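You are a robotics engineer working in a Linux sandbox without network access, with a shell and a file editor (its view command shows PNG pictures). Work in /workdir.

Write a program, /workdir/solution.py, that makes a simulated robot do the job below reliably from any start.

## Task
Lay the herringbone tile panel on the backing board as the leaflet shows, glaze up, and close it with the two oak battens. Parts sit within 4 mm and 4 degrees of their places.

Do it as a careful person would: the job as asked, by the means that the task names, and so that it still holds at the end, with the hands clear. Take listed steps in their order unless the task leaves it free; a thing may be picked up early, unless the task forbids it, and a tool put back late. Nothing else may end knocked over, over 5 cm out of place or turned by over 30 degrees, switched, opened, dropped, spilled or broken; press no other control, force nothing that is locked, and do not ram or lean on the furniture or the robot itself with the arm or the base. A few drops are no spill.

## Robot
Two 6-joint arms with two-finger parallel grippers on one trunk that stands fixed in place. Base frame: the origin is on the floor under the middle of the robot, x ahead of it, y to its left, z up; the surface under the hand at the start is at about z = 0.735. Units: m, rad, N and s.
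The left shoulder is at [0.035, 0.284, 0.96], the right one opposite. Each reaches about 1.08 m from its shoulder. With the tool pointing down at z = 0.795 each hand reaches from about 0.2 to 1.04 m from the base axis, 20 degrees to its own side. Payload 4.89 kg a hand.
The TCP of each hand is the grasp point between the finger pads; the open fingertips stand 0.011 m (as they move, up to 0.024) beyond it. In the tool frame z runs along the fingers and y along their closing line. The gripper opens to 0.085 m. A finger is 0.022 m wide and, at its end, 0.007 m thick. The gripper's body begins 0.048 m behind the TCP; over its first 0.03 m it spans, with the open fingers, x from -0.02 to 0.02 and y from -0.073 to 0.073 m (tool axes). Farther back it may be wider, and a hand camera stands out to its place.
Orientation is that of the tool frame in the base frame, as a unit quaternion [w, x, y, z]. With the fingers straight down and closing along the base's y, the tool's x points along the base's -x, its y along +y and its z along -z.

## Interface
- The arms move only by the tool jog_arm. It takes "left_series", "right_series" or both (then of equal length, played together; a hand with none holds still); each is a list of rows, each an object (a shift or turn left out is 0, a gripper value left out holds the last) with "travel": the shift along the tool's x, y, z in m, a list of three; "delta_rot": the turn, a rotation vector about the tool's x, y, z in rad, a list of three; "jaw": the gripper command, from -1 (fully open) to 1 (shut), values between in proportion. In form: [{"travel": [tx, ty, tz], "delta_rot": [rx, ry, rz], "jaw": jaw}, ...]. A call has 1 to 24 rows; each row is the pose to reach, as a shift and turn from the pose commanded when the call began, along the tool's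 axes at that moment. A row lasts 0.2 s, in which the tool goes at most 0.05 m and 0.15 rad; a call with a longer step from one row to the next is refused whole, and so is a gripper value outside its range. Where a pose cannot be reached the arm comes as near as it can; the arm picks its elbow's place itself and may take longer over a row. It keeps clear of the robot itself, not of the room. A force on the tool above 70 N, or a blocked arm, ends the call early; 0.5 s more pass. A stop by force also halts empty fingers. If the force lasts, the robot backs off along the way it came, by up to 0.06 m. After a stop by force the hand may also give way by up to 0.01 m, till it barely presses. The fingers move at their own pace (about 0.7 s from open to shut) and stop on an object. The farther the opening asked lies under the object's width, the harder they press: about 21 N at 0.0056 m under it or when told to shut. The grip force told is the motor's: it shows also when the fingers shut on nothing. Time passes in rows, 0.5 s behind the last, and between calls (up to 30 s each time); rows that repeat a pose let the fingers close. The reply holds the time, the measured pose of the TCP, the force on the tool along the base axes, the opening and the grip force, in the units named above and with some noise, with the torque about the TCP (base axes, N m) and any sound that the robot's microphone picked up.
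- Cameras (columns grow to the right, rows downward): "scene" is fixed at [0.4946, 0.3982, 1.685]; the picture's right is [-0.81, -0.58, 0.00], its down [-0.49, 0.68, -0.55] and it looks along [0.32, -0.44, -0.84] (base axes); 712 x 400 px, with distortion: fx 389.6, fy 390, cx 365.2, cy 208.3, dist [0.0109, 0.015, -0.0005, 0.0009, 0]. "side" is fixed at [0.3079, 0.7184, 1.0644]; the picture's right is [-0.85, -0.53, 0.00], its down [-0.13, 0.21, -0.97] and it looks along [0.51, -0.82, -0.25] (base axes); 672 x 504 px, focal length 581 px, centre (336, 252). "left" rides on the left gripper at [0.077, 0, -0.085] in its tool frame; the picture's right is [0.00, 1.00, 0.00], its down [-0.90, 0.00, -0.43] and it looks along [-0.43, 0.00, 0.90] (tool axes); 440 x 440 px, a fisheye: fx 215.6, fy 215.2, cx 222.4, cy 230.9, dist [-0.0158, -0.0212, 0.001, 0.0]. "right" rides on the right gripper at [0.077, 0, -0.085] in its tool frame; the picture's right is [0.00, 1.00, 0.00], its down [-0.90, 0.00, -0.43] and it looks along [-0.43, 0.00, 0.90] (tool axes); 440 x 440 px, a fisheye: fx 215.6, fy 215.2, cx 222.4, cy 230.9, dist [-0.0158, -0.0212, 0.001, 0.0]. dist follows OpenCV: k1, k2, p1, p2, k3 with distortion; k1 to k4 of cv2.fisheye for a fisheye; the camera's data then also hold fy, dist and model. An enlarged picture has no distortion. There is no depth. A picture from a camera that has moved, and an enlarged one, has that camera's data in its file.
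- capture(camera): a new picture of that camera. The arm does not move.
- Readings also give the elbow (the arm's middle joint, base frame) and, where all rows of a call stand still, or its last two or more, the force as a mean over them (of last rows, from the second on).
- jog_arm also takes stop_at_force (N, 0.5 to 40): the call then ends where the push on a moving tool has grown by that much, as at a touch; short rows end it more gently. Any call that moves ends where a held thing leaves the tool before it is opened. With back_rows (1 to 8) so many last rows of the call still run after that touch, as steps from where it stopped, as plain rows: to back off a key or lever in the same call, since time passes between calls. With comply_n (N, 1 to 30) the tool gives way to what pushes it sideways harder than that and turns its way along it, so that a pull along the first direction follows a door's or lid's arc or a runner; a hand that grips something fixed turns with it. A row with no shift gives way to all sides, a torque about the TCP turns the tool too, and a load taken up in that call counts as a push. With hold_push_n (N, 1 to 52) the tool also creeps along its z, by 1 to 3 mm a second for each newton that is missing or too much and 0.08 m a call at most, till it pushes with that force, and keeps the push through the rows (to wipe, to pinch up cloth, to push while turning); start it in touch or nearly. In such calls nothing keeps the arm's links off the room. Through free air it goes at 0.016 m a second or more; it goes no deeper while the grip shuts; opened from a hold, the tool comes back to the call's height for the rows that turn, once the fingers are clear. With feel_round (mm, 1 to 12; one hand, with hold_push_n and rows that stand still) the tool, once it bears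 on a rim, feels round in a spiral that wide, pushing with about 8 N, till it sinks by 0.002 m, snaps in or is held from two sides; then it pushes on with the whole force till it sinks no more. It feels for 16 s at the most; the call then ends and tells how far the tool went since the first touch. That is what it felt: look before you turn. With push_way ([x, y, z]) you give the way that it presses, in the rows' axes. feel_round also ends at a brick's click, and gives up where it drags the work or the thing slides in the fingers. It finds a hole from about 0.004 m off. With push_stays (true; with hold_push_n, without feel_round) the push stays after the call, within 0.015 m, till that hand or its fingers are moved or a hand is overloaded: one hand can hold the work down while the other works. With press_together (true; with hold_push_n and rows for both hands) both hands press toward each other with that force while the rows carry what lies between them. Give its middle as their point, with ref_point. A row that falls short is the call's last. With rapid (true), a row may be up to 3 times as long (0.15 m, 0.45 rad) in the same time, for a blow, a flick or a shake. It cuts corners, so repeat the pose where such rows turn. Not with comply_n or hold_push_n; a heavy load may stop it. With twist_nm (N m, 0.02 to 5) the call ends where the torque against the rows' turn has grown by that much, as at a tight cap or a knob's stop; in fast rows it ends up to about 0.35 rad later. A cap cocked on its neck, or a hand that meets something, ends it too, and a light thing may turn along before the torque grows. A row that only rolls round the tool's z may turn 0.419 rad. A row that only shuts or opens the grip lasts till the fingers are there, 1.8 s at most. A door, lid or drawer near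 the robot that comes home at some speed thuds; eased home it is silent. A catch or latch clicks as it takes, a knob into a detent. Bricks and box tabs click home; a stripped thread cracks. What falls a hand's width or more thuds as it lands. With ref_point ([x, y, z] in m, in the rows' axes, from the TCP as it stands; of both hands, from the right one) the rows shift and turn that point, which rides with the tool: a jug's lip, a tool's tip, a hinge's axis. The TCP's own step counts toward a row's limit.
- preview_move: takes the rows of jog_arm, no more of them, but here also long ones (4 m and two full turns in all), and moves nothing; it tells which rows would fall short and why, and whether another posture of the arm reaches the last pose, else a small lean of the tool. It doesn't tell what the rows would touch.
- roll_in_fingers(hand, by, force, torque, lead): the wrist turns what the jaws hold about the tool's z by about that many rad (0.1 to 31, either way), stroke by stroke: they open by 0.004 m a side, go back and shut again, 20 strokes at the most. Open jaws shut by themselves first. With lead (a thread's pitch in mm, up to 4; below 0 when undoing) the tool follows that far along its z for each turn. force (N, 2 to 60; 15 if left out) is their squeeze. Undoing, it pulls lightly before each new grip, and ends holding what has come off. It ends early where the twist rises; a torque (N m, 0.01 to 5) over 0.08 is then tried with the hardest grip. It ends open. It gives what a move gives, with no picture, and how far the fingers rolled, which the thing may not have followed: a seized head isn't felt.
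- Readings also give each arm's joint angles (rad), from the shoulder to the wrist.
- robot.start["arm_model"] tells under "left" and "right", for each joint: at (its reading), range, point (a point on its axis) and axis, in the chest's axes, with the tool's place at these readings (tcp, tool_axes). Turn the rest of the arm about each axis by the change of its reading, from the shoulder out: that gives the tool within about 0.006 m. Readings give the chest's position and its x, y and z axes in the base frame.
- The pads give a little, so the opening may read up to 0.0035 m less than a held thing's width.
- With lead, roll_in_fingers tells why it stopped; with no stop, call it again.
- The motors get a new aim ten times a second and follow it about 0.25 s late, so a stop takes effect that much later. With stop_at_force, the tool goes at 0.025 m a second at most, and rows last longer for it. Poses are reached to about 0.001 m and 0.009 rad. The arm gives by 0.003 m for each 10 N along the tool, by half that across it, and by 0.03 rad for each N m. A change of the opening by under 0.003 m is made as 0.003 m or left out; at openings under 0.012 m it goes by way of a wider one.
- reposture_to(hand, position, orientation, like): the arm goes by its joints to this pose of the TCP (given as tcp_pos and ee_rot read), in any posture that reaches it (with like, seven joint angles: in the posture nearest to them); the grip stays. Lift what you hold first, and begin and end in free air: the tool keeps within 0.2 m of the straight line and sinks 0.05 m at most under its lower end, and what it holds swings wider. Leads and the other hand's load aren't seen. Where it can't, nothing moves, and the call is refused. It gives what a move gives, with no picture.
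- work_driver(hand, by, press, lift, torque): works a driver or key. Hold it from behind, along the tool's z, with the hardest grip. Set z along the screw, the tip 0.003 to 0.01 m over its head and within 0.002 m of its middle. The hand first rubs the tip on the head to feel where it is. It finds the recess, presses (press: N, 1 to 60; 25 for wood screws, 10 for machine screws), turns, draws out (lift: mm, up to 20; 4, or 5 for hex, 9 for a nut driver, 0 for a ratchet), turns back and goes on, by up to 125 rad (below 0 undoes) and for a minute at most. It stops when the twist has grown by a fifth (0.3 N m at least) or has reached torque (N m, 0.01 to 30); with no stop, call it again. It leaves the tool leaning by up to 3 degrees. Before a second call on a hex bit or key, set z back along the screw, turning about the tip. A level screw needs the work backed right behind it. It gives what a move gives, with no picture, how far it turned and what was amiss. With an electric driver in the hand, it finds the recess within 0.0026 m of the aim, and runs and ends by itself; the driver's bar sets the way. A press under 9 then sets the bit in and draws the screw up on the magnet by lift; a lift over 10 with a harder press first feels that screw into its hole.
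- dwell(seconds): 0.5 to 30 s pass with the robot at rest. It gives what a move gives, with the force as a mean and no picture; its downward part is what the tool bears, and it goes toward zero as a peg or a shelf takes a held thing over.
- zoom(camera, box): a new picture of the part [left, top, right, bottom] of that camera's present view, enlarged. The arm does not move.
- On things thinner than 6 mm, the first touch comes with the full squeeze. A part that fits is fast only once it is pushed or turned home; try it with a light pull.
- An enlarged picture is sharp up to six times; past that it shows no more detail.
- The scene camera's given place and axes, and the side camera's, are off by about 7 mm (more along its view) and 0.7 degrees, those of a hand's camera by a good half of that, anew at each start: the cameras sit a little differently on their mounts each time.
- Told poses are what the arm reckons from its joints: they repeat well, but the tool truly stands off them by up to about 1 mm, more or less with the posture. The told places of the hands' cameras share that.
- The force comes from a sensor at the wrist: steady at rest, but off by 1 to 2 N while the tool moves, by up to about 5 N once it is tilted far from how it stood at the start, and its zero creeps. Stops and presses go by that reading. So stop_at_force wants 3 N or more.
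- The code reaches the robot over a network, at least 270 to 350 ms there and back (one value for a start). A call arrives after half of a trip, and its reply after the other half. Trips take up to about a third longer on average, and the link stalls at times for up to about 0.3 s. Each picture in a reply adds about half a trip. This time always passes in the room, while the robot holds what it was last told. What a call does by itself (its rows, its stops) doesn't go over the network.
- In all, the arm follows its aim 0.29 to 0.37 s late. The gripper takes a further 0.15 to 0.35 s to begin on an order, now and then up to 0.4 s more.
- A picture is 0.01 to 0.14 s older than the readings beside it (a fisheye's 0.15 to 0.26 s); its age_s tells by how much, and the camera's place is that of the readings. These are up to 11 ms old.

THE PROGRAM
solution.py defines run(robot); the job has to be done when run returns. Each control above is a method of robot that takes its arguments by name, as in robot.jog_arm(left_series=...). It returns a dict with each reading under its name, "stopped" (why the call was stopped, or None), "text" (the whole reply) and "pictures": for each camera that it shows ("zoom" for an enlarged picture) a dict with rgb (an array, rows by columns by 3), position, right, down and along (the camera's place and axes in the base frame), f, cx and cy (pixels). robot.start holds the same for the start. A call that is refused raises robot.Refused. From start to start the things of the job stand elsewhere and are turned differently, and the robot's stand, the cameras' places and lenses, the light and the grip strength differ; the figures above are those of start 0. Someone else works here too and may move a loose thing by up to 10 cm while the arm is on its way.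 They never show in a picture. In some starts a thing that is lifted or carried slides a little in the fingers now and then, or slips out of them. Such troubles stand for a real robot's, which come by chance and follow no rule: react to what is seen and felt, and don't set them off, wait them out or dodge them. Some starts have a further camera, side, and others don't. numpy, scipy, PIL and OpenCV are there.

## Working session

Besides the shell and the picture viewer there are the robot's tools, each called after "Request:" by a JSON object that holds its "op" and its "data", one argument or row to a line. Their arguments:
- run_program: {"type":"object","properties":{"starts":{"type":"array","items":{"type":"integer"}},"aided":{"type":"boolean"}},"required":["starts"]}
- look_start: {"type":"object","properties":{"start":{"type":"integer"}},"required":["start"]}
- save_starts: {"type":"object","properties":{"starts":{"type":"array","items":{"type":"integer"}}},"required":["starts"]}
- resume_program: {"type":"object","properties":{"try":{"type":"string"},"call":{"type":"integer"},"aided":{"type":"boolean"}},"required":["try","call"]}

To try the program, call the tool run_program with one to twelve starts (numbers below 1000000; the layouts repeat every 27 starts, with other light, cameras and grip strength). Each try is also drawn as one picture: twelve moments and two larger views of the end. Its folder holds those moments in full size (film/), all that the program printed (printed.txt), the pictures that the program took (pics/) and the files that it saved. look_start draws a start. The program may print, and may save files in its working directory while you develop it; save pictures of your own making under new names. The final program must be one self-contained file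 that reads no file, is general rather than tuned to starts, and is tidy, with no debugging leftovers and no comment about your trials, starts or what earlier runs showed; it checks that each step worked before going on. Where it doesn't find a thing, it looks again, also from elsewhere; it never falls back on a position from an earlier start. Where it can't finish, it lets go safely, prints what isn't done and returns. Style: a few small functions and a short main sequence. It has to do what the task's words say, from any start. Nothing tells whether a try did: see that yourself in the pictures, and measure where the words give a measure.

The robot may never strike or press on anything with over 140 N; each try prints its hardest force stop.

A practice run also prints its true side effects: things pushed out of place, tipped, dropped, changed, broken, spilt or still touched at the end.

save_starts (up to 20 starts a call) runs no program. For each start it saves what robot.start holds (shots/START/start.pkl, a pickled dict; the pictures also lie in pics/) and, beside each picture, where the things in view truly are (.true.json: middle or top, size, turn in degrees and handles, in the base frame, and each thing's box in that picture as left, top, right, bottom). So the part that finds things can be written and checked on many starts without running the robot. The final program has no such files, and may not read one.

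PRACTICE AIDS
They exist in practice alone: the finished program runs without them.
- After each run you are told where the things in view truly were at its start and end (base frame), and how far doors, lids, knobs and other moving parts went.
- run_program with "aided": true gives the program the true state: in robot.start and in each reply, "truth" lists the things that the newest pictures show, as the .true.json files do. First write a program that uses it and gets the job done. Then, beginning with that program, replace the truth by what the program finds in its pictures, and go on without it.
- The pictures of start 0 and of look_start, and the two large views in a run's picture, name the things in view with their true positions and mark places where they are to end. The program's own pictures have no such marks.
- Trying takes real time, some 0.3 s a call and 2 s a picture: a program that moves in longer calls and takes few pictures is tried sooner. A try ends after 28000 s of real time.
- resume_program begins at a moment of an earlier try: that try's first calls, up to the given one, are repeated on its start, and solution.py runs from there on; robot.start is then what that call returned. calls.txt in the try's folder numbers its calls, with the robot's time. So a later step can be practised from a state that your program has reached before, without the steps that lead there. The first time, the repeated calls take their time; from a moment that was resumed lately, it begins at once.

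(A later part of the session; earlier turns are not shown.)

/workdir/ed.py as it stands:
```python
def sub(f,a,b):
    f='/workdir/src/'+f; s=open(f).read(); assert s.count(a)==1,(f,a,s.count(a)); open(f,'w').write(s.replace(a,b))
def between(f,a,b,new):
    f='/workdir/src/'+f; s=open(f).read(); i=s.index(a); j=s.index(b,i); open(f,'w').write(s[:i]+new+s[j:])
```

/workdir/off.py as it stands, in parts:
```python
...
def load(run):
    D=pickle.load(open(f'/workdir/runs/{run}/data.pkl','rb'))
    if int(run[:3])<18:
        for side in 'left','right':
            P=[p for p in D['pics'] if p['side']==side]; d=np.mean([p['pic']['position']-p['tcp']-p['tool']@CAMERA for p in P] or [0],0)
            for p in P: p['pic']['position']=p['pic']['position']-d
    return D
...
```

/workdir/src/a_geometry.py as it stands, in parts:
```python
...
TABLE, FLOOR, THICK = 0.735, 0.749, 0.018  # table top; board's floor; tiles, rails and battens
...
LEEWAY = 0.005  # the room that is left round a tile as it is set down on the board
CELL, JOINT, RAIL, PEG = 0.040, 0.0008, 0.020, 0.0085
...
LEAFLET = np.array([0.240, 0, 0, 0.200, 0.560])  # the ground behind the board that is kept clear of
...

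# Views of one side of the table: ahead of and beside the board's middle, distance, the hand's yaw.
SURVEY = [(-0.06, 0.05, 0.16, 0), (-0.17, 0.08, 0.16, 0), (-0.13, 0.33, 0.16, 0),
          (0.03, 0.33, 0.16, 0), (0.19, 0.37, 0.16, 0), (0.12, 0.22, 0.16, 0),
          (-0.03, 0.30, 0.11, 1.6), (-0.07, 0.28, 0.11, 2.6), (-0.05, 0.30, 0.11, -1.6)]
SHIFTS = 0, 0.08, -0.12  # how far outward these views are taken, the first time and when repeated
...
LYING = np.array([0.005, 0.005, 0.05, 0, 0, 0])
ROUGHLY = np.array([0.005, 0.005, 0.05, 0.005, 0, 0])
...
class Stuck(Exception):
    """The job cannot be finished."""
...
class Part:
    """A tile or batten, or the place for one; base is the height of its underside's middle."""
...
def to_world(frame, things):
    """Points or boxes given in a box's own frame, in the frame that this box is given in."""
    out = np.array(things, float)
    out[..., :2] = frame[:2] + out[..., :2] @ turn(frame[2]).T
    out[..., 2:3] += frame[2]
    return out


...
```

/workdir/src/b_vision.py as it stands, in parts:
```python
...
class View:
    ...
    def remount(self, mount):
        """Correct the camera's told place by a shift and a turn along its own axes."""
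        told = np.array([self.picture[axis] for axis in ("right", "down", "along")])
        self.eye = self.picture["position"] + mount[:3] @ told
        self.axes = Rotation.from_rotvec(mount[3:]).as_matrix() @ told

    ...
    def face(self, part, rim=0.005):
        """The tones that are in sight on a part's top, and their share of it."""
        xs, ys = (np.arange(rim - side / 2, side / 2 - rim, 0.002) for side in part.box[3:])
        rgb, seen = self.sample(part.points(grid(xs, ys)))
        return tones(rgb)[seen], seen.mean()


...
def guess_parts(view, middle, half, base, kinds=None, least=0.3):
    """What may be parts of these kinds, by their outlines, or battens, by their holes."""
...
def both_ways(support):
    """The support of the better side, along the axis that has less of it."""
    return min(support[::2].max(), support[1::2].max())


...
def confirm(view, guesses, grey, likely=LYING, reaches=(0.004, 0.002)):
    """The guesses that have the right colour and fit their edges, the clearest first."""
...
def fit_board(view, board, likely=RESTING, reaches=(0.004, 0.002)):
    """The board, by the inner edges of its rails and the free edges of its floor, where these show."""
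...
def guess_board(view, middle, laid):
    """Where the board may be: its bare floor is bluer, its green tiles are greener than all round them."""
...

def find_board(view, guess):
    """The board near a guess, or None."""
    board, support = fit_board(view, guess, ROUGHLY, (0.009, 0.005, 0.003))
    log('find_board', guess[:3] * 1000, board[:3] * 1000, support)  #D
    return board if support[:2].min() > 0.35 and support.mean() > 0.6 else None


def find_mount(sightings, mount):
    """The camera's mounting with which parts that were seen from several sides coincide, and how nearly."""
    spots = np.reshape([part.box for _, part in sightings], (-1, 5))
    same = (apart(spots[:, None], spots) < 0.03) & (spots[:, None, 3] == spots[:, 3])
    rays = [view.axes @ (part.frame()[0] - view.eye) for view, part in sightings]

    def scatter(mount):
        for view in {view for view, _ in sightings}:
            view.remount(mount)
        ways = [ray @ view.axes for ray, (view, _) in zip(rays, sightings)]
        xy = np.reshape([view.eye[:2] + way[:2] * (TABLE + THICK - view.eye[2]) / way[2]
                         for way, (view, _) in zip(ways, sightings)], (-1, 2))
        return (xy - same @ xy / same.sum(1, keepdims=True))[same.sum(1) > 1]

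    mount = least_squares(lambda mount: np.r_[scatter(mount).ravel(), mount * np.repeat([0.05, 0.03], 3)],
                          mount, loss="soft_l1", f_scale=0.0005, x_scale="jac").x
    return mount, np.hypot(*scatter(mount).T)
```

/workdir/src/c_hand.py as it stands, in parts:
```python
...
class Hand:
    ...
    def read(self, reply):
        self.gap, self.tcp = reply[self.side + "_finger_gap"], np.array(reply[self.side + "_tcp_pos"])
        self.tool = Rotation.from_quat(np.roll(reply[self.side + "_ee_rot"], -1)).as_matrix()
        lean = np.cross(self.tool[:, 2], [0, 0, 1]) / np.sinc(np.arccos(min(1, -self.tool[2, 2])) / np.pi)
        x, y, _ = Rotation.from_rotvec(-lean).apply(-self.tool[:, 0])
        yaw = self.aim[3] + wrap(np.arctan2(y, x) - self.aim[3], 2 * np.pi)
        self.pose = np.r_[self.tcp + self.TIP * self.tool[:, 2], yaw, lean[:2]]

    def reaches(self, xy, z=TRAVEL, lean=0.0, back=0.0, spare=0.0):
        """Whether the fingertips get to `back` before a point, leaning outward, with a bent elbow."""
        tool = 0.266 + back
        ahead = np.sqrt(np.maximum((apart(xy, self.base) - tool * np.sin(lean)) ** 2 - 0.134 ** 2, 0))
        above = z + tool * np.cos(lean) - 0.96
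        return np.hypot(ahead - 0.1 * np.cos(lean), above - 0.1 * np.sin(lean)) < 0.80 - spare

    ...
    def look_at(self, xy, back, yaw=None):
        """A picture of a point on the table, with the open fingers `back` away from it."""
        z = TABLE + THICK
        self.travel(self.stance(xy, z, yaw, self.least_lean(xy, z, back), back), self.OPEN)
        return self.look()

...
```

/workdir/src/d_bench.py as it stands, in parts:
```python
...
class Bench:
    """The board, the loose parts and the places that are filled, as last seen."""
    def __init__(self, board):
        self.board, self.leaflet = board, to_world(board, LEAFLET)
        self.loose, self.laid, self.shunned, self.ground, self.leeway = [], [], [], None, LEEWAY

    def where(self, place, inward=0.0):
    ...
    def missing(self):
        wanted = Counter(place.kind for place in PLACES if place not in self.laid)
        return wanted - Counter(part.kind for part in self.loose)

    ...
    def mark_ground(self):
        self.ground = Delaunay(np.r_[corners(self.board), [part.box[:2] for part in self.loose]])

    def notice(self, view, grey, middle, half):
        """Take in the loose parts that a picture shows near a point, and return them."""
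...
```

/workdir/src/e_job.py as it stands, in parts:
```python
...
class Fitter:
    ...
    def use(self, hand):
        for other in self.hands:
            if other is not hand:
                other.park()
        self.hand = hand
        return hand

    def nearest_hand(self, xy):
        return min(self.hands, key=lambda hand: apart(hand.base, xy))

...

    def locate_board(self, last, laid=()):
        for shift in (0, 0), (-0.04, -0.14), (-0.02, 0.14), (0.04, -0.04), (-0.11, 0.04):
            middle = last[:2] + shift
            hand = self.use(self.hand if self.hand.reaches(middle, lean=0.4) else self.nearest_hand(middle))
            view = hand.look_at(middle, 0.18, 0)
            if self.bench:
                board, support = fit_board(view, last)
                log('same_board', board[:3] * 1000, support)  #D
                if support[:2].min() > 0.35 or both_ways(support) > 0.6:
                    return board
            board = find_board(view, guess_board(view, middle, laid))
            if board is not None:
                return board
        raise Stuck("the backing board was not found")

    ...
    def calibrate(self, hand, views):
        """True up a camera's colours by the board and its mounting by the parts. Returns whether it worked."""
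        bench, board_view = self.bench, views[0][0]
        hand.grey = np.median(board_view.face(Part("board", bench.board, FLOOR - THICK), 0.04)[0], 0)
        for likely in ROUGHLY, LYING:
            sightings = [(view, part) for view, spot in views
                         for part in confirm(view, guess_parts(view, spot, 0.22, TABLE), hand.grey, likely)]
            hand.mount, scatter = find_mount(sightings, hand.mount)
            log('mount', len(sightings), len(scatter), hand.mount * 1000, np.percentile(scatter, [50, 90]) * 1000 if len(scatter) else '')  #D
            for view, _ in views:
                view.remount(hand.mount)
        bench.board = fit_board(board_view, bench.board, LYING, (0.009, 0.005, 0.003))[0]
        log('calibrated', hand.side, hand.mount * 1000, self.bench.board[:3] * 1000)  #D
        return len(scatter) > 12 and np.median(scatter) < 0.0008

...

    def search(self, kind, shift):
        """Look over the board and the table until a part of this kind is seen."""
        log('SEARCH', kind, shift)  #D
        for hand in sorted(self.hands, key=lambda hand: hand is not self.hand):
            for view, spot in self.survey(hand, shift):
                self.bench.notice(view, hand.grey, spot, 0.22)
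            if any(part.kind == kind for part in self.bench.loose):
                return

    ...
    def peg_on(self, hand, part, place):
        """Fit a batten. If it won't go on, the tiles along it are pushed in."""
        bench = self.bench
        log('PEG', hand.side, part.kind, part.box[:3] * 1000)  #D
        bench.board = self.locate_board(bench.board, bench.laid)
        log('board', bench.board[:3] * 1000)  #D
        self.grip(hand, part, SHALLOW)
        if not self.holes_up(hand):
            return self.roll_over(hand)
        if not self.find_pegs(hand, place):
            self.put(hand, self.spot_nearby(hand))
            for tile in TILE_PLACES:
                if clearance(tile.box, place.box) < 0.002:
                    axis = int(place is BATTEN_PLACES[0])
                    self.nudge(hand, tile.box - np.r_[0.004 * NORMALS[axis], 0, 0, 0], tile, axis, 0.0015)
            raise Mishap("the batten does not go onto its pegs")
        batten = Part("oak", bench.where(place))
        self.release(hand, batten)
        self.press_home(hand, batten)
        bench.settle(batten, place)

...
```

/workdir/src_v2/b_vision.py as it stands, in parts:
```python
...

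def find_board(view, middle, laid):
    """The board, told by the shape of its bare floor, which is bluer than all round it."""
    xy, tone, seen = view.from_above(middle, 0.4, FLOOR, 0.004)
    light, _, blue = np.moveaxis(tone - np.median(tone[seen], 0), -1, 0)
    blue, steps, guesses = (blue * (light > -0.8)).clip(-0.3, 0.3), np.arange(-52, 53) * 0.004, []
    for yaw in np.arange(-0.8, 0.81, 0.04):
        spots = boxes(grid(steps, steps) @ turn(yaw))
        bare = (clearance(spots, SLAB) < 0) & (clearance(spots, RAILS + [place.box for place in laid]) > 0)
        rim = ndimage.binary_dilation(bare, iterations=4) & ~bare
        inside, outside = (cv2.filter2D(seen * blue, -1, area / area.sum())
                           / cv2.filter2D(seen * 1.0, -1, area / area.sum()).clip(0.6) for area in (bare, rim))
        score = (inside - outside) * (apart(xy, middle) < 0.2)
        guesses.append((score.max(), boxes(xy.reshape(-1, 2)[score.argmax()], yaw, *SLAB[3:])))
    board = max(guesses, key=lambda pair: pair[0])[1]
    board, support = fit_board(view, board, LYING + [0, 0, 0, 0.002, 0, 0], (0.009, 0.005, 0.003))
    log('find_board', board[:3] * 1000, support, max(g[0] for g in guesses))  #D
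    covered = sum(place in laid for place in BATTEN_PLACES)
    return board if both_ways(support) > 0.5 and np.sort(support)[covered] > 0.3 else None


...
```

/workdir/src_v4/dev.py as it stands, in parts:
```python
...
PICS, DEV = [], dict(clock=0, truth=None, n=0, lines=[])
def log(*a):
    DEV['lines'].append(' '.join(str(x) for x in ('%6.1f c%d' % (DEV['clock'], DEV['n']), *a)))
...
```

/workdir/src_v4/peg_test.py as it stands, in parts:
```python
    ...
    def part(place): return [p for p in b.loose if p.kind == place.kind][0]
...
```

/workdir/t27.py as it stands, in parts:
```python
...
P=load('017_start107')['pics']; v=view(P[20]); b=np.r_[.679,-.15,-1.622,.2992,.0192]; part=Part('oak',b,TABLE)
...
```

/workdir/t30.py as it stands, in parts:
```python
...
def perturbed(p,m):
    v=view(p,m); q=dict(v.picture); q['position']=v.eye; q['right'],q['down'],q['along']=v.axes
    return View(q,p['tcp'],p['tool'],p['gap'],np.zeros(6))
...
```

```bash
cd /workdir; export OMP_NUM_THREADS=1; python - <<'EOF'
from ed import *
between('b_vision.py','def find_board','def find_mount','''def find_board(view, middle, laid, likely):
    """The board, wherever it lies near a point, or None. Among laid tiles, both rails have to show."""
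    board, support = fit_board(view, guess_board(view, middle, laid), likely, (0.009, 0.005, 0.003))
    log('find_board', board[:3] * 1000, support)  #D
    shown = support[:2].min() > 0.35 and support.mean() > 0.6 if laid else both_ways(support) > 0.55
    return board if shown else None


''')
sub('e_job.py','board = find_board(view, guess_board(view, middle, laid))','board = find_board(view, middle, laid, ROUGHLY)')
sub('e_job.py','bench, board_view = self.bench, views[0][0]','bench, (board_view, _) = self.bench, views[-len(SURVEY)]')
sub('e_job.py','''        bench.board = fit_board(board_view, bench.board, LYING, (0.009, 0.005, 0.003))[0]
''','''        board = find_board(board_view, bench.board[:2], [], LYING)
        bench.board = bench.board if board is None else board
''')
sub('e_job.py','return len(scatter) > 12','return board is not None and len(scatter) > 12')
sub('d_bench.py','''        self.board, self.leaflet = board, to_world(board, LEAFLET)
        self.loose, self.laid, self.shunned, self.ground, self.leeway = [], [], [], None, LEEWAY
''','''        self.board, self.ground, self.leaflet = board, None, None
        self.loose, self.laid, self.shunned, self.leeway = [], [], [], LEEWAY
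''')
sub('d_bench.py','''[part.box[:2] for part in self.loose]])
''','''[part.box[:2] for part in self.loose]])
        self.leaflet = to_world(self.board, LEAFLET)
''')
EOF
cat > t31.py <<'EOF'
from t30 import *
rng=np.random.default_rng(1)
for run in sorted(glob.glob('runs/01[48]_*')):
    run=run[5:]; D=load(run); P=D['pics']; out=[]
    for k in range(4):
        m=rng.normal(size=6)*[.003,.003,.005,.006,.006,.006]*1.3
        v=perturbed(P[0],m); b=find_board(v,np.array([.85,-.05]),[],ROUGHLY)
        out.append('none %s'%DEV['lines'][-1][-19:] if b is None else str((b-D['stock'][0])[:3]*1000))
    print(run,*out,flush=True)
EOF
python t31.py > v/c1.txt & python t30.py 1.2 018_start111 018_start116 018_start118 018_start119 018_start113 > v/c2.txt; wait; cat v/c1.txt v/c2.txt | cut -c1-140
```

```text
014_start100 [-0.2 -5.4  5.4] [ 3.1 -6.4  9.2] [-1.1 -6.6  3.6] [ -2.3 -11.2   8.3]
014_start101 [-13.7 -13.7  -1.2] [-0.3  7.1  5.2] [-10.8  -0.5  -0.5] [-9.  -2.5 -4.7]
014_start102 [ 2.   2.7 -2. ] [-0.6  8.7  6.4] [-4.3  1.9 -0.2] [-1.4 -0.1 -2.1]
014_start103 [ 7.4  1.1 -6.6] [ 3.3  7.2 -0. ] [3.3 4.2 2.3] [  1.8   4.3 -19.6]
018_start110 [-3.1  8.4 15.2] [ 8.5  4.2 -0.3] [-0.   8.  12.9] [ 0.9  3.8 15.2]
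018_start111 [ -7.3   2.8 -11.2] [ 2.9 -1.   8.7] [ 2.4  3.2 -1.9] [0.7 3.2 5.3]
018_start112 [-2.4  1.6 -6.9] [-8.6  3.  13.6] [-6.7 -7.3 -3. ] [ 3.  -8.4 -3.1]
018_start113 [-2.2 -2.2  4.5] [-3.5 -9.1 10.2] [ 3.2  0.3 -7.4] [-5.5 -2.4 13.4]
018_start114 [-11.2  -0.6  -7.1] [8.6 3.5 3.2] [ 3.2 -0.9 -2. ] [ -1.9   2.  -12.4]
018_start115 [-4.3 -3.5  4.5] [-6.7 21.   6.3] [ -1.4  -4.3 -14.7] [  2.5  30.4 -11.1]
018_start116 [ -2.   -0.7 -11.5] [ 5.  -1.9 -1.1] [1.4 6.4 2.2] [ 0.7 10.1 -1. ]
018_start117 [-2.9 -1.9 -6. ] none ] [0.6 0.9 0.1 0. ] [ 4.2 26.3  3.1] [ 2.2 -1.4 -1.7]
018_start118 [-6.8 -5.6  5.6] [-6.3 -3.3 -8.2] [-10.   -1.7  -2.6] [-2.5  6.1 11.3]
018_start119 [-0.3 -1.6 17.2] [ 7.3 -6.8 13. ] [ 3.4  2.7 20.6] [ 2.5 -0.4  9.6]
018_start120 [ 2.7 12.9 12.7] [ 4.9 -3.2 -1.6] [ 3.7 -3.2  3.8] [ 3.4  3.7 -2.3]
018_start121 [ 1.  17.8  9.2] [ -0.1  -4.6 -21.5] [-2.  -6.9  3.9] [ 5.9 -5.7  5. ]
018_start111 right added [-0.   3.8  4.4  5.2 11.7 -8.7] board [849.2 -95.1   2.3] 9 err [-0.1  0. ] [0.5 0.4] 15s
      mount 52 51 [ -3.5  -3.9  -7.  -12.3  -9.4   7.4] [0.2 0.4]
      mount 55 53 [ -3.5  -4.2  -7.  -11.6  -9.5   7.6] [0.2 0.5]
      find_board [849.2 -95.1   2.3] [0.6 0.8 1.  0.7]
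018_start111 left added [-2.3 -4.8 -0.6  7.2 -0.2  3.6] board [849.6 -94.5   1.1] 7 err [-0.5  0. ] [0.9 0.4] 14s
      mount 39 36 [  6.7   7.2  -9.8 -11.3  -5.9  -2.9] [0.2 0.4]
      mount 47 47 [  6.5   7.1  -9.7 -10.6  -6.6  -3.2] [0.2 0.3]
      find_board [849.6 -94.5   1.1] [0.5 0.9 1.  0.8]
018_start116 right added [-6.9  0.5 -5.4 12.8  6.4  6.8] board [ 848.5 -144.8    1.2] 9 err [-0.7  0.1] [1.3 0.6] 14s
      mount 44 43 [  2.3  -3.3   3.9 -12.9  -6.9  -3.9] [0.3 0.5]
      mount 45 44 [  2.2  -3.4   3.9 -12.6  -7.3  -4. ] [0.3 0.6]
      find_board [ 848.5 -144.8    1.2] [0.7 0.8 1.  0.8]
018_start116 left added [-0.2  2.2  3.9 -2.5 -3.6 -0.8] board [ 849.3 -143.2   -1.8] 7 err [-1.1  1. ] [1.9 1.4] 14s
      mount 43 43 [-0.3 -1.1 -2.   7.7 10.   3.1] [0.4 0.7]
      mount 43 43 [-0.1 -1.2 -2.   8.  10.3  3.2] [0.4 0.7]
      find_board [ 849.3 -143.2   -1.8] [0.  0.9 0.9 0. ]
018_start118 right added [ -2.2  -2.1  -1.7  -5.2   5.5 -11.5] board [849.2 -95.4   1.3] 9 err [ 0.4 -0.3] [1.1 0.9] 14s
      mount 55 53 [ 4.4  8.2  4.8  7.4 -1.2 16.4] [0.4 0.6]
      mount 53 52 [ 4.3  7.8  4.6  8.9 -1.3 16.2] [0.4 0.6]
      find_board [849.2 -95.4   1.3] [0.2 0.8 1.  0.9]
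018_start118 left added [ 3.  -2.3 -3.3 -9.7 -1.  -1.8] board [848.7 -95.4  -3. ] 7 err [-0.4 -0.6] [1.1 0.9] 15s
      mount 48 46 [-4.8  0.5 -0.4 12.9 -1.7  5.7] [0.2 0.4]
      mount 45 45 [-5.   0.3 -0.3 13.8 -2.6  5.4] [0.2 0.4]
      find_board [848.7 -95.4  -3. ] [0.6 0.9 0.9 0.8]
018_start119 right added [ 0.7 -1.9  0.6 13.1  2.9 -4.1] board [849.1   5.3   1. ] 9 err [-0.2  0. ] [0.6 0.5] 14s
      mount 47 47 [  1.5  -1.    3.1 -21.4  -7.6   4.4] [0.2 0.4]
      mount 50 50 [  1.5  -1.1   3.  -20.8  -7.5   4.5] [0.3 0.4]
      find_board [849.1   5.3   1. ] [0.1 0.9 1.  0.8]
018_start119 left added [  3.4  -0.5   3.6   4.4  -2.8 -13.9] board [849.3   5.7  -2.4] 8 err [-0.5  0.6] [1.  1.4] 15s
      mount 50 48 [ 5.2  1.9 -6.6 -5.1  1.8 12. ] [0.2 0.4]
      mount 48 47 [ 5.2  1.8 -6.5 -4.7  1.7 12. ] [0.2 0.4]
      find_board [849.3   5.7  -2.4] [0.7 0.8 1.  0.8]
018_start113 right added [-1.3  2.  -2.3  3.2  7.1 -3.9] board [849.6 -45.8  -0.4] 9 err [ 0.2 -0.6] [1.4 1.2] 15s
      mount 51 51 [ 2.  -1.1  4.9 -2.9 -3.   1.6] [0.2 0.4]
      mount 51 51 [ 2.  -1.1  4.9 -2.8 -3.   1.5] [0.2 0.5]
      find_board [849.6 -45.8  -0.4] [0.3 0.8 1.  0.9]
018_start113 left added [ 4.4  5.8  6.5  8.4  7.9 16.2] board [849.7 -44.8   0.4] 7 err [ 0.  -0.1] [0.7 0.7] 15s
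      mount 41 40 [ -3.6  -7.   -5.   -9.9 -11.1 -14.9] [0.2 0.6]
      mount 43 42 [ -3.8  -7.   -5.   -9.8 -11.5 -15.3] [0.2 0.5]
      find_board [849.7 -44.8   0.4] [0.  0.9 1.  0.1]
```

```bash
cd /workdir; export OMP_NUM_THREADS=1; python - <<'EOF'
from ed import *
between('b_vision.py','def find_board','def find_mount','''def find_board(view, middle, laid):
    """The board, wherever it lies near a point, and the share of each edge that shows."""
    board, support = fit_board(view, guess_board(view, middle, laid), ROUGHLY, (0.009, 0.005, 0.003))
    log('find_board', board[:3] * 1000, support)  #D
    return board, support


''')
between('e_job.py','    def locate_board','    def search','''    def board_views(self, near):
        """Pictures of where the board should be, each with the point that it looks at, until one will do."""
        for shift in (0, 0), (-0.04, -0.14), (-0.02, 0.14), (0.04, -0.04), (-0.11, 0.04):
            middle = near[:2] + shift
            hand = self.use(self.hand if self.hand.reaches(middle, lean=0.4) else self.nearest_hand(middle))
            yield hand.look_at(middle, 0.18, 0), middle
        raise Stuck("the backing board was not found")

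    def find_bare_board(self, near, shows):
        for view, middle in self.board_views(near):
            board, support = find_board(view, middle, [])
            if shows(support):
                return fit_board(view, board)[0]

    def check_board(self):
        """Take in where the board lies now."""
        bench = self.bench
        for view, middle in self.board_views(bench.board):
            board, support = fit_board(view, bench.board)
            log('same_board', board[:3] * 1000, support)  #D
            if support[:2].min() < 0.35 and both_ways(support) < 0.6:
                board, support = find_board(view, middle, bench.laid)
                if max(support[:2].min(), support[1:].min()) < 0.35 or support.mean() < 0.6:
                    continue
            bench.board = board
            return

    def survey(self, hand, shift):
        """Pictures of the hand's side of the table, each with the point that it looks at."""
        self.use(hand)
        spots = [self.bench.board[:2] + [x + shift / 2, hand.sign * (y + shift)] for x, y, _, _ in SURVEY]
        return [(hand.look_at(spot, back, -hand.sign * yaw), spot) for spot, (_, _, back, yaw) in zip(spots, SURVEY)]

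    def calibrate(self, hand):
        """Survey a hand's side, and true up its camera: the colours by the board, the mounting by the parts."""
        hand.lane, views = self.bench.board[0] + 0.03, []
        for shift in SHIFTS:
            views += self.survey(hand, shift)
            hand.grey = np.median(views[0][0].face(Part("board", self.bench.board, FLOOR - THICK), 0.06)[0], 0)
            for likely in ROUGHLY, LYING:
                sightings = [(view, part) for view, spot in views
                             for part in confirm(view, guess_parts(view, spot, 0.22, TABLE), hand.grey, likely)]
                hand.mount, scatter = find_mount(sightings, hand.mount)
                log('calibrated', hand.side, len(scatter), hand.mount * 1000, np.percentile(scatter, [50, 90]) * 1000 if len(scatter) else '')  #D
                for view, _ in views:
                    view.remount(hand.mount)
            if len(scatter) > 12 and np.median(scatter) < 0.0008:
                break
        return views

    def take_stock(self):
        """Find the board and the parts."""
        self.bench = bench = Bench(self.find_bare_board(AHEAD, lambda support: both_ways(support) > 0.55))
        views = [(hand, *pair) for hand in self.hands for pair in self.calibrate(hand)]
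        bench.board = self.find_bare_board(bench.board, lambda support: support[1:].min() > 0.35)
        for hand, view, spot in views:
            bench.notice(view, hand.grey, spot, 0.22)
        if not bench.loose:
            raise Stuck("no parts were found")
        bench.mark_ground()
        log('STOCK', bench.board[:3] * 1000, bench.missing(), len(bench.loose))  #D
        DEV['stock'] = (bench.board.copy(), [(p.colour, p.box.copy()) for p in bench.loose])  #D

''')
sub('e_job.py','''        bench.board = self.locate_board(bench.board, bench.laid)
        log('board\'''','''        self.check_board()
        log('board\'''')
sub('e_job.py','            bench.board = self.locate_board(bench.board, bench.laid)\n','            self.check_board()\n')
sub('a_geometry.py','# Views of one side','AHEAD = np.array([0.85, -0.05])  # where the search for the board begins\n\n# Views of one side')
EOF
sed -i 's/FLOOR - THICK), 0.06)/FLOOR - THICK), 0.04)/' src/e_job.py; grep -n "locate_board" -r src/*.py resume.py; sh build.sh
```

```text
(no output)
```

```bash
cd /workdir; cat > stats.py <<'EOF'
import glob,re,sys
from collections import Counter
for f in sorted(glob.glob('runs/%s*/log.txt'%sys.argv[1])):
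    L=open(f).read().split('\n'); place=None; offs=Counter(); last={}; pegs=[]; other=Counter(); inpeg=False
    for l in L:
        w=l.split()
        if len(w)<3: continue
        if w[2]=='PLACE': place=int(w[3]); inpeg=False
        elif w[2]=='OFF': offs[place]+=1; last[place]=[float(x) for x in re.findall(r'-?\d+\.\d*',l.split('[')[1])[:3]]
        elif w[2]=='PEG': pegs.append(0); inpeg=True
        elif w[2]=='PRESSED': pegs.append(l[l.index('['):].replace(' ',',').replace('[,','[').replace(',,',',')); inpeg=False
        elif w[2] in('NUDGE','DRAG','ROOM','ROLL','FALLEN','SEARCH'): other[w[2]]+=1
        elif w[2]=='MISHAP': other['%s@%s'%(' '.join(w[3:]),place)]+=1
        elif w[2]=='INSPECT' and '[]' not in l: other[' '.join(w[2:])]+=1
        elif w[2]=='mv' and inpeg and 'touch' in l: pegs[-1]+=1
        elif w[2]=='mv' and 'STOP' in l: other['STOP']+=1
    v=list(last.values()) or [[0,0,0]]
    print(f[5:17],L[-2].split()[0],'s measures',''.join(str(min(offs[i],9)) for i in range(17)),'max',[max(abs(x[k]) for x in v) for k in range(3)],'pegs',*pegs,dict(other))
EOF
python stats.py 018
```

```text
018_start110 1394.8 s measures 43222223332222332 max [2.0, 2.4, 13.6] pegs 2 [0.2,-0.1] 4 [-0.1,0.1] {'NUDGE': 7, 'the fingers did not get the part@3': 1, 'DRAG': 5, 'STOP': 1, 'the part slipped out of the fingers@15': 1}
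018_start111 1247.7 s measures 44322223333222232 max [2.0, 2.5, 10.2] pegs 2 [-0.4,-0.5] 2 [-0.4,-0.6] {'NUDGE': 10, 'DRAG': 2}
018_start112 1264.9 s measures 54332223333222222 max [2.4, 3.2, 13.0] pegs 2 [-0.2,-0.1] 2 [-0.2,0.1] {'NUDGE': 11, 'DRAG': 3}
018_start113 1313.4 s measures 44222223342223222 max [2.3, 2.2, 19.0] pegs 4 [0.,0.] 2 [0.1,-0.2] {'NUDGE': 9, 'DRAG': 3}
018_start114 1257.6 s measures 43222222232222222 max [1.9, 1.7, 27.5] pegs 2 [-0.3,-0.3] 2 [-0.2,-0.1] {'NUDGE': 3, 'DRAG': 3}
018_start115 1668.7 s measures 34332223344462322 max [1.9, 2.9, 22.8] pegs 2 [-0.3,-0.5] 2 [-0.6,-0.5] {'NUDGE': 16, 'the fingers met something@2': 9, 'the fingers met something@5': 1, 'DRAG': 2}
018_start116 1275.0 s measures 43442223332222342 max [2.0, 1.9, 15.9] pegs 4 [-0.2,0.,] 2 [-0.2,-0.1] {'NUDGE': 13, 'DRAG': 4}
018_start117 1377.2 s measures 43322223332222222 max [2.3, 2.1, 18.7] pegs 2 [0.,0.1] 30 [0.,-0.1] {'NUDGE': 6, 'STOP': 1, 'the part slipped out of the fingers@9': 1, 'DRAG': 4}
018_start118 3749.8 s measures 99229329972232000 max [3.2, 2.0, 17.3] pegs {'the part is not where it was@0': 1, 'the fingers met something@0': 1, 'NUDGE': 47, 'the tile does not slide home@0': 1, 'the part is not where it was@1': 1, 'the tile does not slide home@1': 1, 'the part is not where it was@4': 1, 'the tile does not slide home@4': 1, 'DRAG': 4, 'the tile does not slide home@7': 1, 'the tile does not slide home@8': 2, 'ROOM': 1, 'the part does not go down@14': 29}
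018_start119 762.7 s measures 20000000000000000 max [0.7, 0.2, 1.2] pegs {'FALLEN': 1, 'the tile or the board is not where it should be@0': 1, 'the fingers met something@1': 30}
018_start120 1335.7 s measures 43422223343222332 max [2.3, 1.8, 17.7] pegs 3 [0.3,0.2] 2 [0.3,0.3] {'NUDGE': 11, 'DRAG': 2}
018_start121 1352.8 s measures 24422223344222232 max [2.7, 2.2, 26.6] pegs 2 [0.1,0.,] 2 [0.,0.1] {'NUDGE': 11, 'DRAG': 5, 'FALLEN': 1, 'the part is not where it was@13': 1}
```

```bash
cd /workdir; n=$(grep -n "PLACE 18" runs/018_start117/log.txt | cut -d: -f1); tail -n +$n runs/018_start117/log.txt | grep -v pic | cut -c1-150 | awk 'NR<14 || /touch|PRESSED/' | head -60; tail -n 12 runs/018_start117/log.txt | cut -c1-150
```

```text
1207.3 c575 PLACE 18 ('oak', 30)
1207.3 c575 PEG right ('oak', 30) [  690.3   -63.8 -1529.9]
1208.5 c576    mv r [ 903.1 -194.   786.4] err [ 0.5 -0.1 -0.6  0.   0.  -0. ] yaw -0.00 lean 0.00 gap None 0.0 f [0.5, -0.3, 0.6] q3 0.70 
1210.5 c577    mv r [834.8 -51.2 932.2] err [ 0.8  0.1  0.1 -2.  -1.1  6.2] yaw 0.00 lean 0.10 gap 0.085 0.0848 f [0.4, -0.1, 0.4] q3 0.77 
1210.5 c578 same_board [850.5 -44.    1.9] [0.7 0.9 0.9 0.1]
1210.5 c578 board [850.5 -44.    1.9]
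1214.4 c579    mv r [690.9 -64.1 862.5] err [ 0.6 -0.3 -0.5  3.   5.7 -2.7] yaw -1.53 lean 0.00 gap 0.085 0.0848 f [0.5, -0.5, 0.0] q3 1.37 
1214.4 c580 found ('oak', 30) [-1.  -0.5] 0.11
1217.4 c581    mv r [689.4 -64.8 786.6] err [ 0.2 -0.5 -0.4  1.1  1.4 -1.4] yaw -1.53 lean 0.00 gap 0.0352 0.0351 f [0.4, 0.2, 0.2] q3 1.43 
1221.9 c582    mv r [689.7 -64.4 744.3] err [ 0.4  0.2  0.3 -2.4  0.6 -0.6] yaw -1.53 lean 0.00 gap None 0.0351 f [0.0, -0.1, -0.2] q3 1.45 
1223.4 c583    mv r [689.7 -64.3 744.3] err [ 0.4  0.3  0.3 -2.4  0.6 -0.6] yaw -1.53 lean 0.00 gap 0 0.0189 f [0.4, 0.2, -0.2] q3 1.45 
1223.4 c584 hole [array([0.6, 0.3])] 0.0189
1227.2 c585    mv r [689.1 -64.8 799.1] err [-0.2 -0.2  0.1 -2.4  0.6 -0.6] yaw -1.53 lean 0.00 gap None 0.0189 f [0.0, 0.6, -1.1] q3 1.43 
1231.9 c587    mv r [740.7 -53.9 776.3] err [ 0.1  0.2  8.3 -0.8 -1.1 -0. ] yaw -1.57 lean 0.00 gap None 0.0189 f [0.0, -0.9, -0.1] q3 1.24 touch
1233.5 c588    mv r [740.3 -54.  775.8] err [-0.4 -0.1  7.8  0.   0.  -0. ] yaw -1.57 lean 0.00 gap None 0.0189 f [0.1, 0.0, -1.5] q3 1.24 touch
1240.0 c591    mv r [741.  -56.6 776.1] err [ 0.6 -0.4  8.1 -0.8 -1.1 -0. ] yaw -1.57 lean 0.00 gap None 0.0189 f [0.3, -0.6, 0.4] q3 1.24 touch
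1241.5 c592    mv r [740.8 -56.7 775.4] err [-0.2 -0.1  7.4  0.   0.  -0. ] yaw -1.57 lean 0.00 gap None 0.0189 f [0.1, -0.2, -1.6] q3 1.24 touch
1248.3 c595    mv r [738.9 -53.9 772.5] err [-0.   0.2  4.5  2.6  1.7  0. ] yaw -1.56 lean 0.00 gap None 0.0189 f [0.4, -0.5, -0.3] q3 1.24 touch
1249.9 c596    mv r [738.9 -53.9 772.5] err [ 0.   0.   4.5  0.   0.  -0. ] yaw -1.56 lean 0.00 gap None 0.0189 f [0.2, -0.6, 0.4] q3 1.24 touch
1256.6 c599    mv r [742.6 -54.6 776.1] err [ 0.6  0.   8.1 -0.8  1.7 -2.8] yaw -1.57 lean 0.00 gap None 0.0189 f [-0.3, 0.4, 0.5] q3 1.23 touch
1258.2 c600    mv r [742.4 -54.8 776.1] err [-0.2 -0.2  8.1  0.   0.   0. ] yaw -1.57 lean 0.00 gap None 0.0189 f [0.5, 0.3, 0.5] q3 1.23 touch
1265.0 c603    mv r [740.3 -53.  774.3] err [ 0.  -0.6  6.3 -0.8  5.9  1.4] yaw -1.57 lean 0.00 gap None 0.0189 f [-0.3, 0.0, -0.8] q3 1.23 touch
1266.5 c604    mv r [740.2 -53.1 774.3] err [-0.1 -0.1  6.3  0.  -2.8  0. ] yaw -1.57 lean 0.01 gap None 0.0189 f [-0.5, -0.4, -0.2] q3 1.24 touch
1273.1 c607    mv r [742.7 -55.1 776. ] err [ 0.6  0.6  8.  -0.8 -1.7  0.6] yaw -1.57 lean 0.00 gap None 0.0189 f [0.8, 0.7, -0.1] q3 1.23 touch
1274.6 c608    mv r [742.5 -55.3 775.9] err [-0.1 -0.2  7.9  0.   0.  -2.8] yaw -1.57 lean 0.00 gap None 0.0189 f [0.8, 0.4, 0.4] q3 1.23 touch
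1281.3 c611    mv r [738.6 -52.8 774.3] err [-0.3  0.4  6.3  7.7  6.8 -3.4] yaw -1.57 lean 0.00 gap None 0.0189 f [1.2, 0.3, -0.2] q3 1.25 touch
1282.9 c612    mv r [738.6 -52.8 774.3] err [0.  0.  6.3 0.  0.  0. ] yaw -1.56 lean 0.01 gap None 0.0189 f [1.8, 0.1, -0.2] q3 1.25 touch
1297.5 c619    mv r [742.1 -52.8 776. ] err [ 0.1  0.   8.  -0.8 -2.  -0.8] yaw -1.57 lean 0.00 gap None 0.0189 f [0.1, 0.4, -0.3] q3 1.23 touch
1299.1 c620    mv r [742.  -52.9 776. ] err [-0.1 -0.1  8.   0.   0.  -0. ] yaw -1.57 lean 0.00 gap None 0.0189 f [0.2, 0.5, 0.4] q3 1.23 touch
1305.8 c623    mv r [737.  -54.6 772.9] err [-0.4 -0.3  4.9 -0.8 -1.1 -0. ] yaw -1.57 lean 0.00 gap None 0.0189 f [0.6, -0.1, 0.0] q3 1.25 touch
1307.3 c624    mv r [736.9 -54.6 772.9] err [-0.1  0.   4.9  0.   0.  -0. ] yaw -1.57 lean 0.00 gap None 0.0189 f [1.0, -0.2, -0.3] q3 1.25 touch
1314.3 c627    mv r [740.8 -57.3 773. ] err [ 0.4  0.2  5.  -0.8 -0.3 -3.7] yaw -1.57 lean 0.01 gap None 0.0189 f [0.8, 0.7, 0.4] q3 1.24 touch
1316.0 c628    mv r [740.9 -57.3 772.9] err [0.1 0.  4.9 0.  0.  0. ] yaw -1.57 lean 0.00 gap None 0.0189 f [0.7, 0.1, -0.4] q3 1.24 touch
1322.7 c631    mv r [743.8 -54.  775.8] err [0.1 0.2 7.8 2.6 0.6 0.6] yaw -1.56 lean 0.00 gap None 0.0189 f [1.5, 0.1, -0.3] q3 1.22 touch
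1324.3 c632    mv r [743.8 -54.  775.8] err [0.  0.  7.8 0.  0.  0. ] yaw -1.56 lean 0.00 gap None 0.0189 f [2.1, -0.4, -0.3] q3 1.22 touch
1330.9 c635    mv r [740.6 -51.2 774.1] err [ 0.1 -0.1  6.1  0.1  6.2  0.6] yaw -1.57 lean 0.00 gap None 0.0189 f [0.7, 0.3, -0.2] q3 1.23 touch
1332.5 c636    mv r [740.7 -51.2 774.1] err [ 0.1  0.   6.1  0.  -2.8  0. ] yaw -1.57 lean 0.01 gap None 0.0189 f [0.9, 0.0, 0.0] q3 1.23 touch
1339.3 c639    mv r [738.6 -57.8 773. ] err [-0.1 -0.6  5.  -0.8 -5.1  0.6] yaw -1.57 lean 0.00 gap None 0.0189 f [0.6, -0.1, 0.3] q3 1.25 touch
1341.0 c640    mv r [738.5 -57.8 772.9] err [-0.1  0.   4.9  0.   0.   0. ] yaw -1.57 lean 0.00 gap None 0.0189 f [1.0, -0.2, -0.5] q3 1.25 touch
1347.7 c643    mv r [742.  -57.4 776. ] err [-0.3 -0.2  8.  -0.8 -4.8 -5.4] yaw -1.57 lean 0.00 gap None 0.0189 f [1.1, -0.2, 0.0] q3 1.24 touch
1349.3 c644    mv r [741.9 -57.3 776. ] err [-0.1  0.1  8.   0.   0.   0. ] yaw -1.57 lean 0.01 gap None 0.0189 f [1.0, 0.4, 0.4] q3 1.24 touch
1365.4 c652    mv r [ 741.1 -132.6  767. ] err [ 0.4  0.6  6.   3.9 -0.   2.3] yaw -1.57 lean 0.00 gap None 0.0 f [1.0, 0.1, -0.4] q3 1.37 touch
1372.0 c655    mv r [741.1  24.7 766.9] err [ 0.5  0.   5.9 -0.6  1.4 -2.5] yaw -1.56 lean 0.00 gap None 0.0 f [0.8, -0.5, 0.4] q3 1.06 touch
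1372.0 c655 PRESSED [ 0.  -0.1]
1355.9 c647    mv r [739.5 -55.1 770.8] err [ 1.4  0.9  2.8 -0.8  0.3 -6.5] yaw -1.57 lean 0.00 gap None 0.0189 f [2.0, 0.7, 4.9] q3 1.25 
1357.9 c648    mv r [739.5 -55.  770.8] err [ 1.4  1.   2.8 -0.8  0.3 -6.5] yaw -1.57 lean 0.00 gap 0.0239 0.024 f [0.3, 0.3, -0.3] q3 1.25 
1359.0 c649    mv r [739.  -56.  786.1] err [ 0.8  0.  -0.9  7.7 -2.6  4.8] yaw -1.57 lean 0.00 gap None 0.024 f [0.2, -0.4, -0.6] q3 1.24 
1360.1 c650    mv r [738.8 -55.9 792.1] err [ 0.6  0.1  0.1  7.7 -2.6  4.8] yaw -1.57 lean 0.00 gap None 0.024 f [1.4, -0.1, 0.0] q3 1.23 
1362.0 c651    mv r [ 740.7 -133.2  791.5] err [ 0.  -0.1 -0.5  6.3 -0.   5.7] yaw -1.57 lean 0.00 gap 0 0.0 f [0.9, 0.0, -0.8] q3 1.36 
1365.4 c652    mv r [ 741.1 -132.6  767. ] err [ 0.4  0.6  6.   3.9 -0.   2.3] yaw -1.57 lean 0.00 gap None 0.0 f [1.0, 0.1, -0.4] q3 1.37 touch
1366.7 c653    mv r [ 741.5 -132.6  791.8] err [ 0.4  0.  -0.2  0.   0.   0. ] yaw -1.56 lean 0.01 gap None 0.0 f [1.1, -0.2, -0.1] q3 1.36 
1368.5 c654    mv r [740.8  24.8 791.8] err [ 0.4  0.2 -0.2 -1.4  0.  -2.8] yaw -1.56 lean 0.00 gap 0 0.0 f [0.4, -0.5, -0.6] q3 1.04 
1372.0 c655    mv r [741.1  24.7 766.9] err [ 0.5  0.   5.9 -0.6  1.4 -2.5] yaw -1.56 lean 0.00 gap None 0.0 f [0.8, -0.5, 0.4] q3 1.06 touch
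1372.0 c655 PRESSED [ 0.  -0.1]
1373.3 c656    mv r [741.7  23.8 827.1] err [ 0.6 -0.9  0.1  0.   0.   0. ] yaw -1.56 lean 0.00 gap None 0.0 f [0.2, -0.4, -0.5] q3 1.02 
1377.2 c657    mv r [ 498.6 -479.9  950.9] err [-1.4  0.1  0.9 -2.   0.   4. ] yaw 0.00 lean 0.00 gap None 0.0 f [0.8, -0.5, -0.8] q3 2.09 
```

```bash
cd /workdir; a=$(grep -n "PLACE 9 " runs/018_start115/log.txt | cut -d: -f1); b=$(grep -n "PLACE 13" runs/018_start115/log.txt | cut -d: -f1); sed -n ${a},${b}p runs/018_start115/log.txt | grep -E "PLACE|OFF|NUDGE|CARRY|touch" | cut -c1-170
```

```text
 980.9 c438 PLACE 9 ('cream', 12)
 980.9 c438 CARRY left ('cream', 12) [ 687.6  342.6 3076.3] -> [861.3   1.7  -3.1] 0.749
1009.3 c449    mv l [862.    1.2 751.3] err [ 0.2 -0.4  5.4  0.8 -2.   0.4] yaw -0.00 lean 0.00 gap None 0.0392 f [-0.2, -1.1, 1.0] q3 0.44 touch
1014.8 c453 OFF ('cream', 12) [-28.  -13.7   0.2] 
1020.6 c455    mv l [870.4  -3.8 767.8] err [-0.2 -0.   7.7 -2.5  1.9  1.7] yaw -0.48 lean 0.10 gap None 0.0 f [0.4, -1.3, 1.5] q3 0.59 touch
1027.5 c460 OFF ('cream', 12) [-3.8 -4.1  0.7] 
1027.5 c460 NUDGE left 1 [  36.2  -77.7 1570.8   22.    64. ] 0.1
1042.9 c467 OFF ('cream', 12) [-3.5  0.8  1.2] 
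1042.9 c467 NUDGE left 0 [-37.1 -39.2   0.   22.   24. ] 0.0
1057.6 c474 OFF ('cream', 12) [0.5 0.8 4.1] 
1057.6 c474 PLACE 10 ('cream', 8)
1057.6 c474 CARRY right ('cream', 8) [ 819.3 -158.6    0.1] -> [881.5 -42.3  -2.3] 0.749
1088.8 c486    mv r [881.7 -42.5 750.9] err [ 0.4  0.2  4.5 -1.7  0.8  1.6] yaw -0.01 lean 0.00 gap None 0.0392 f [-1.4, 0.2, 2.2] q3 0.44 touch
1094.2 c490 OFF ('cream', 8) [-27.  -18.1  -6.3] 
1100.0 c492    mv r [891.5 -39.  767.4] err [-0.  -0.3  7.3 -0.1 -2.1 -0.6] yaw 0.43 lean 0.10 gap None 0.0 f [-0.7, 0.2, 0.8] q3 0.60 touch
1106.9 c497 OFF ('cream', 8) [-3.3 -3.2  2.8] 
1106.9 c497 NUDGE right 0 [  3.  -83.2   0.   22.   24. ] 0.0
1120.2 c504 OFF ('cream', 8) [ 0.7 -3.3 -1.9] 
1120.2 c504 NUDGE right 1 [  60.7 -116.9 1570.8   22.    64. ] 0.1
1135.6 c511 OFF ('cream', 8) [ 0.7  1.3 -4.5] 
1135.6 c511 PLACE 11 ('cream', 4)
1135.6 c511 CARRY right ('cream', 4) [ 936.3 -337.8  968.8] -> [ 888.9  -69.8 1568.5] 0.749
1161.3 c521    mv r [890.  -70.7 751.2] err [ 0.1 -0.1  4.2 -1.8 -1.1  0. ] yaw -1.58 lean 0.00 gap None 0.0392 f [-0.6, 0.6, 0.6] q3 0.49 touch
1168.3 c525 OFF ('cream', 4) [-39.   -6.1  -7.7] 
1173.5 c527    mv r [899.4 -66.8 767.6] err [-0.3  0.   7.3  0.7 -0.4 -1.1] yaw 0.40 lean 0.12 gap None 0.0 f [-0.5, 0.8, 0.5] q3 0.68 touch
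1180.8 c532 OFF ('cream', 4) [-4.1 -3.  -6.7] 
1180.8 c532 NUDGE right 0 [  42.1 -123.     0.    22.    24. ] 0.1
1195.1 c539 OFF ('cream', 4) [ 0.6 -3.1 -2.1] 
1195.1 c539 NUDGE right 1 [  83.6 -156.7 1570.8   22.    14. ] 0.1
1210.3 c546 OFF ('cream', 4) [ 0.5  1.1 -6.2] 
1210.3 c546 PLACE 12 ('green', 4)
1227.9 c552    mv l [1047.6  250.2  756.6] err [-0.6 -0.2  7.9 -0.5  0.9 -0.4] yaw -0.17 lean 0.34 gap None 0.0 f [0.2, -2.5, 0.7] q3 0.28 touch
1237.3 c557 CARRY left ('green', 4) [ 939.7  268.8 1129.5] -> [821.  -66.6  -3.2] 0.749
1263.1 c567    mv l [821.3 -67.2 750.8] err [ 0.7 -0.4  3.3 -0.5  0.8 -0. ] yaw -0.00 lean 0.00 gap None 0.0392 f [0.1, -1.7, 0.9] q3 0.46 touch
1268.2 c571 OFF ('green', 4) [-68.4  -2.7   4.3] 
1274.1 c573    mv l [829.7 -72.4 769.2] err [0.  0.4 7.8 2.1 0.4 1. ] yaw -0.57 lean 0.22 gap None 0.0 f [0.2, -1.7, 1.3] q3 0.82 touch
1282.5 c578 OFF ('green', 4) [-3.6 -3.4 -1.4] 
1282.5 c578 NUDGE left 0 [   2.8 -123.4    0.    22.    24. ] 0.14
1296.4 c585 OFF ('green', 4) [ 1.3 -3.9 -3.1] 
1296.4 c585 NUDGE left 1 [  41.3 -157.6 1570.8   22.    24. ] 0.26
1311.6 c592 OFF ('green', 4) [ 1.6  3.5 -1.8] 
1317.6 c594    mv l [899.5 -66.7 769.2] err [-0.4  0.3  7.8  0.1  0.   1.7] yaw -0.53 lean 0.22 gap None 0.0 f [0.9, -1.9, 0.7] q3 0.31 touch
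1322.7 c599 OFF ('green', 4) [ 1.5  3.1 -5.6] 
1328.4 c601    mv l [900.2 -67.6 769.3] err [ 0.4 -0.3  7.9  0.2 -0.1  0.9] yaw -0.53 lean 0.22 gap None 0.0 f [-0.2, -2.1, 1.5] q3 0.30 touch
1334.3 c606 OFF ('green', 4) [  1.5   2.9 -22.8] 
1334.3 c606 PLACE 13 ('green', 8)
```

```bash
cd /workdir; cat > t33.py <<'EOF'
import glob,re,sys,numpy as np
shifts=np.stack(np.meshgrid(*[np.arange(-2,3)*1.5]*2),-1).reshape(-1,2)
num=lambda s:[float(x) for x in re.findall(r'-?\d+\.\d*',s)]
for f in sorted(sum([glob.glob('runs/%s*/log.txt'%a) for a in sys.argv[1:]],[])):
    L=open(f).read().split('\n')
    for i,l in enumerate(L):
        if ' PEG ' in l:
            kind=l.split('oak')[1][3:5]; tries=[]; board=None; gripped=False; prev=None
            for m in L[i+1:]:
                if 'PRESSED' in m or 'MISHAP' in m or 'ROLL' in m: break
                if ' board ' in m: board=num(m.split('[')[1])
                if 'hole' in m: gripped=True
                if gripped and ' mv ' in m:
                    p=num(m.split('[')[1]); e=num(m.split('[')[2])
                    if 'gap None' not in m: break
                    if abs(p[2]-e[2]-768)<.3:
                        loc=np.array(p[:2])-board[:2]; c,s=np.cos(board[2]/1000),np.sin(board[2]/1000); loc=np.array([c*loc[0]+s*loc[1],-s*loc[0]+c*loc[1]])-([0,-150] if kind=='20' else [-110,-10])
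                        t='(%.1f,%.1f:%.0f)'%(*loc,e[2])
                        if prev: tries[-1]=t
                        else: tries.append(t)
                        prev=True
                    else: prev=None
            print(f[5:17],l.split()[3][0],kind,*tries)
EOF
python t33.py 017 018
```

```text
017_start107 r 30
017_start107 r 30
017_start107 r 30
017_start107 r 30
017_start107 r 30
017_start107 r 30
017_start107 r 30
017_start107 r 30
017_start107 r 30
017_start107 r 30
017_start107 r 30
017_start107 r 30
017_start107 r 30
017_start107 r 30
017_start107 r 30
017_start107 r 30
017_start107 r 30
017_start107 r 30
017_start107 r 30
017_start107 r 30
017_start107 r 30
017_start107 r 30
017_start107 r 30
017_start107 r 30
017_start107 r 30
017_start107 r 30
017_start107 r 30
017_start107 r 30
017_start107 r 30
017_start107 r 30
017_start108 r 30 (0.5,-0.2:6) (-0.5,-1.7:-0)
017_start108 r 20
017_start108 r 20
017_start108 r 20 (0.5,0.8:6) (0.0,-1.3:6) (-0.9,0.4:6) (0.6,-0.0:6) (1.0,1.0:6) (0.8,-1.1:6) (-1.3,0.8:5) (-1.2,-0.4:6) (1.3,0.9:6) (-2.6,0.1:-0)
017_start109 r 30
017_start109 r 30
017_start109 r 30
017_start109 r 30
017_start109 r 30 (-0.3,0.9:6) (0.3,-1.2:2)
017_start109 r 20
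017_start109 r 20 (-0.5,0.4:-0)
018_start110 r 20 (0.6,-0.3:1)
018_start110 r 30 (-0.2,-0.2:6) (0.2,-2.0:0)
018_start111 r 20 (1.1,-0.3:0)
018_start111 r 30 (0.3,-1.8:0)
018_start112 r 20 (0.3,-0.7:0)
018_start112 r 30 (-0.2,-0.7:-0)
018_start113 r 20 (0.1,0.3:4) (-0.2,-0.5:3) (-0.8,-0.4:0)
018_start113 r 30 (-0.1,-0.4:0)
018_start114 r 20 (-0.3,0.2:0)
018_start114 r 30 (0.3,-0.7:0)
018_start115 r 20 (0.5,-0.3:0)
018_start115 r 30 (0.5,-0.5:4) (0.2,-1.2:0)
018_start116 r 20 (-0.4,0.5:8) (-0.9,-1.6:1)
018_start116 r 30 (0.4,-0.3:-1)
018_start117 r 20 (0.1,-0.5:0)
018_start117 r 30 (-0.2,0.2:8) (0.3,-2.5:7) (-1.6,0.3:4) (1.9,-0.6:8) (-0.3,1.1:6) (2.0,-1.1:8) (-1.9,1.4:6) (-0.8,-0.9:3) (1.5,1.3:8) (-3.6,-0.4:5) (0.4,-3.1:5) (3.3,0.2:8) (0.2,3.0:6) (-2.0,-3.6:5) (1.4,-3.1:8) (-1.0,-0.9:3)
018_start120 r 20 (-0.1,-0.4:0)
018_start120 r 30 (-0.2,-0.1:-0)
018_start121 r 20 (-0.6,-0.4:0)
018_start121 r 30 (0.1,-0.4:-0)
```

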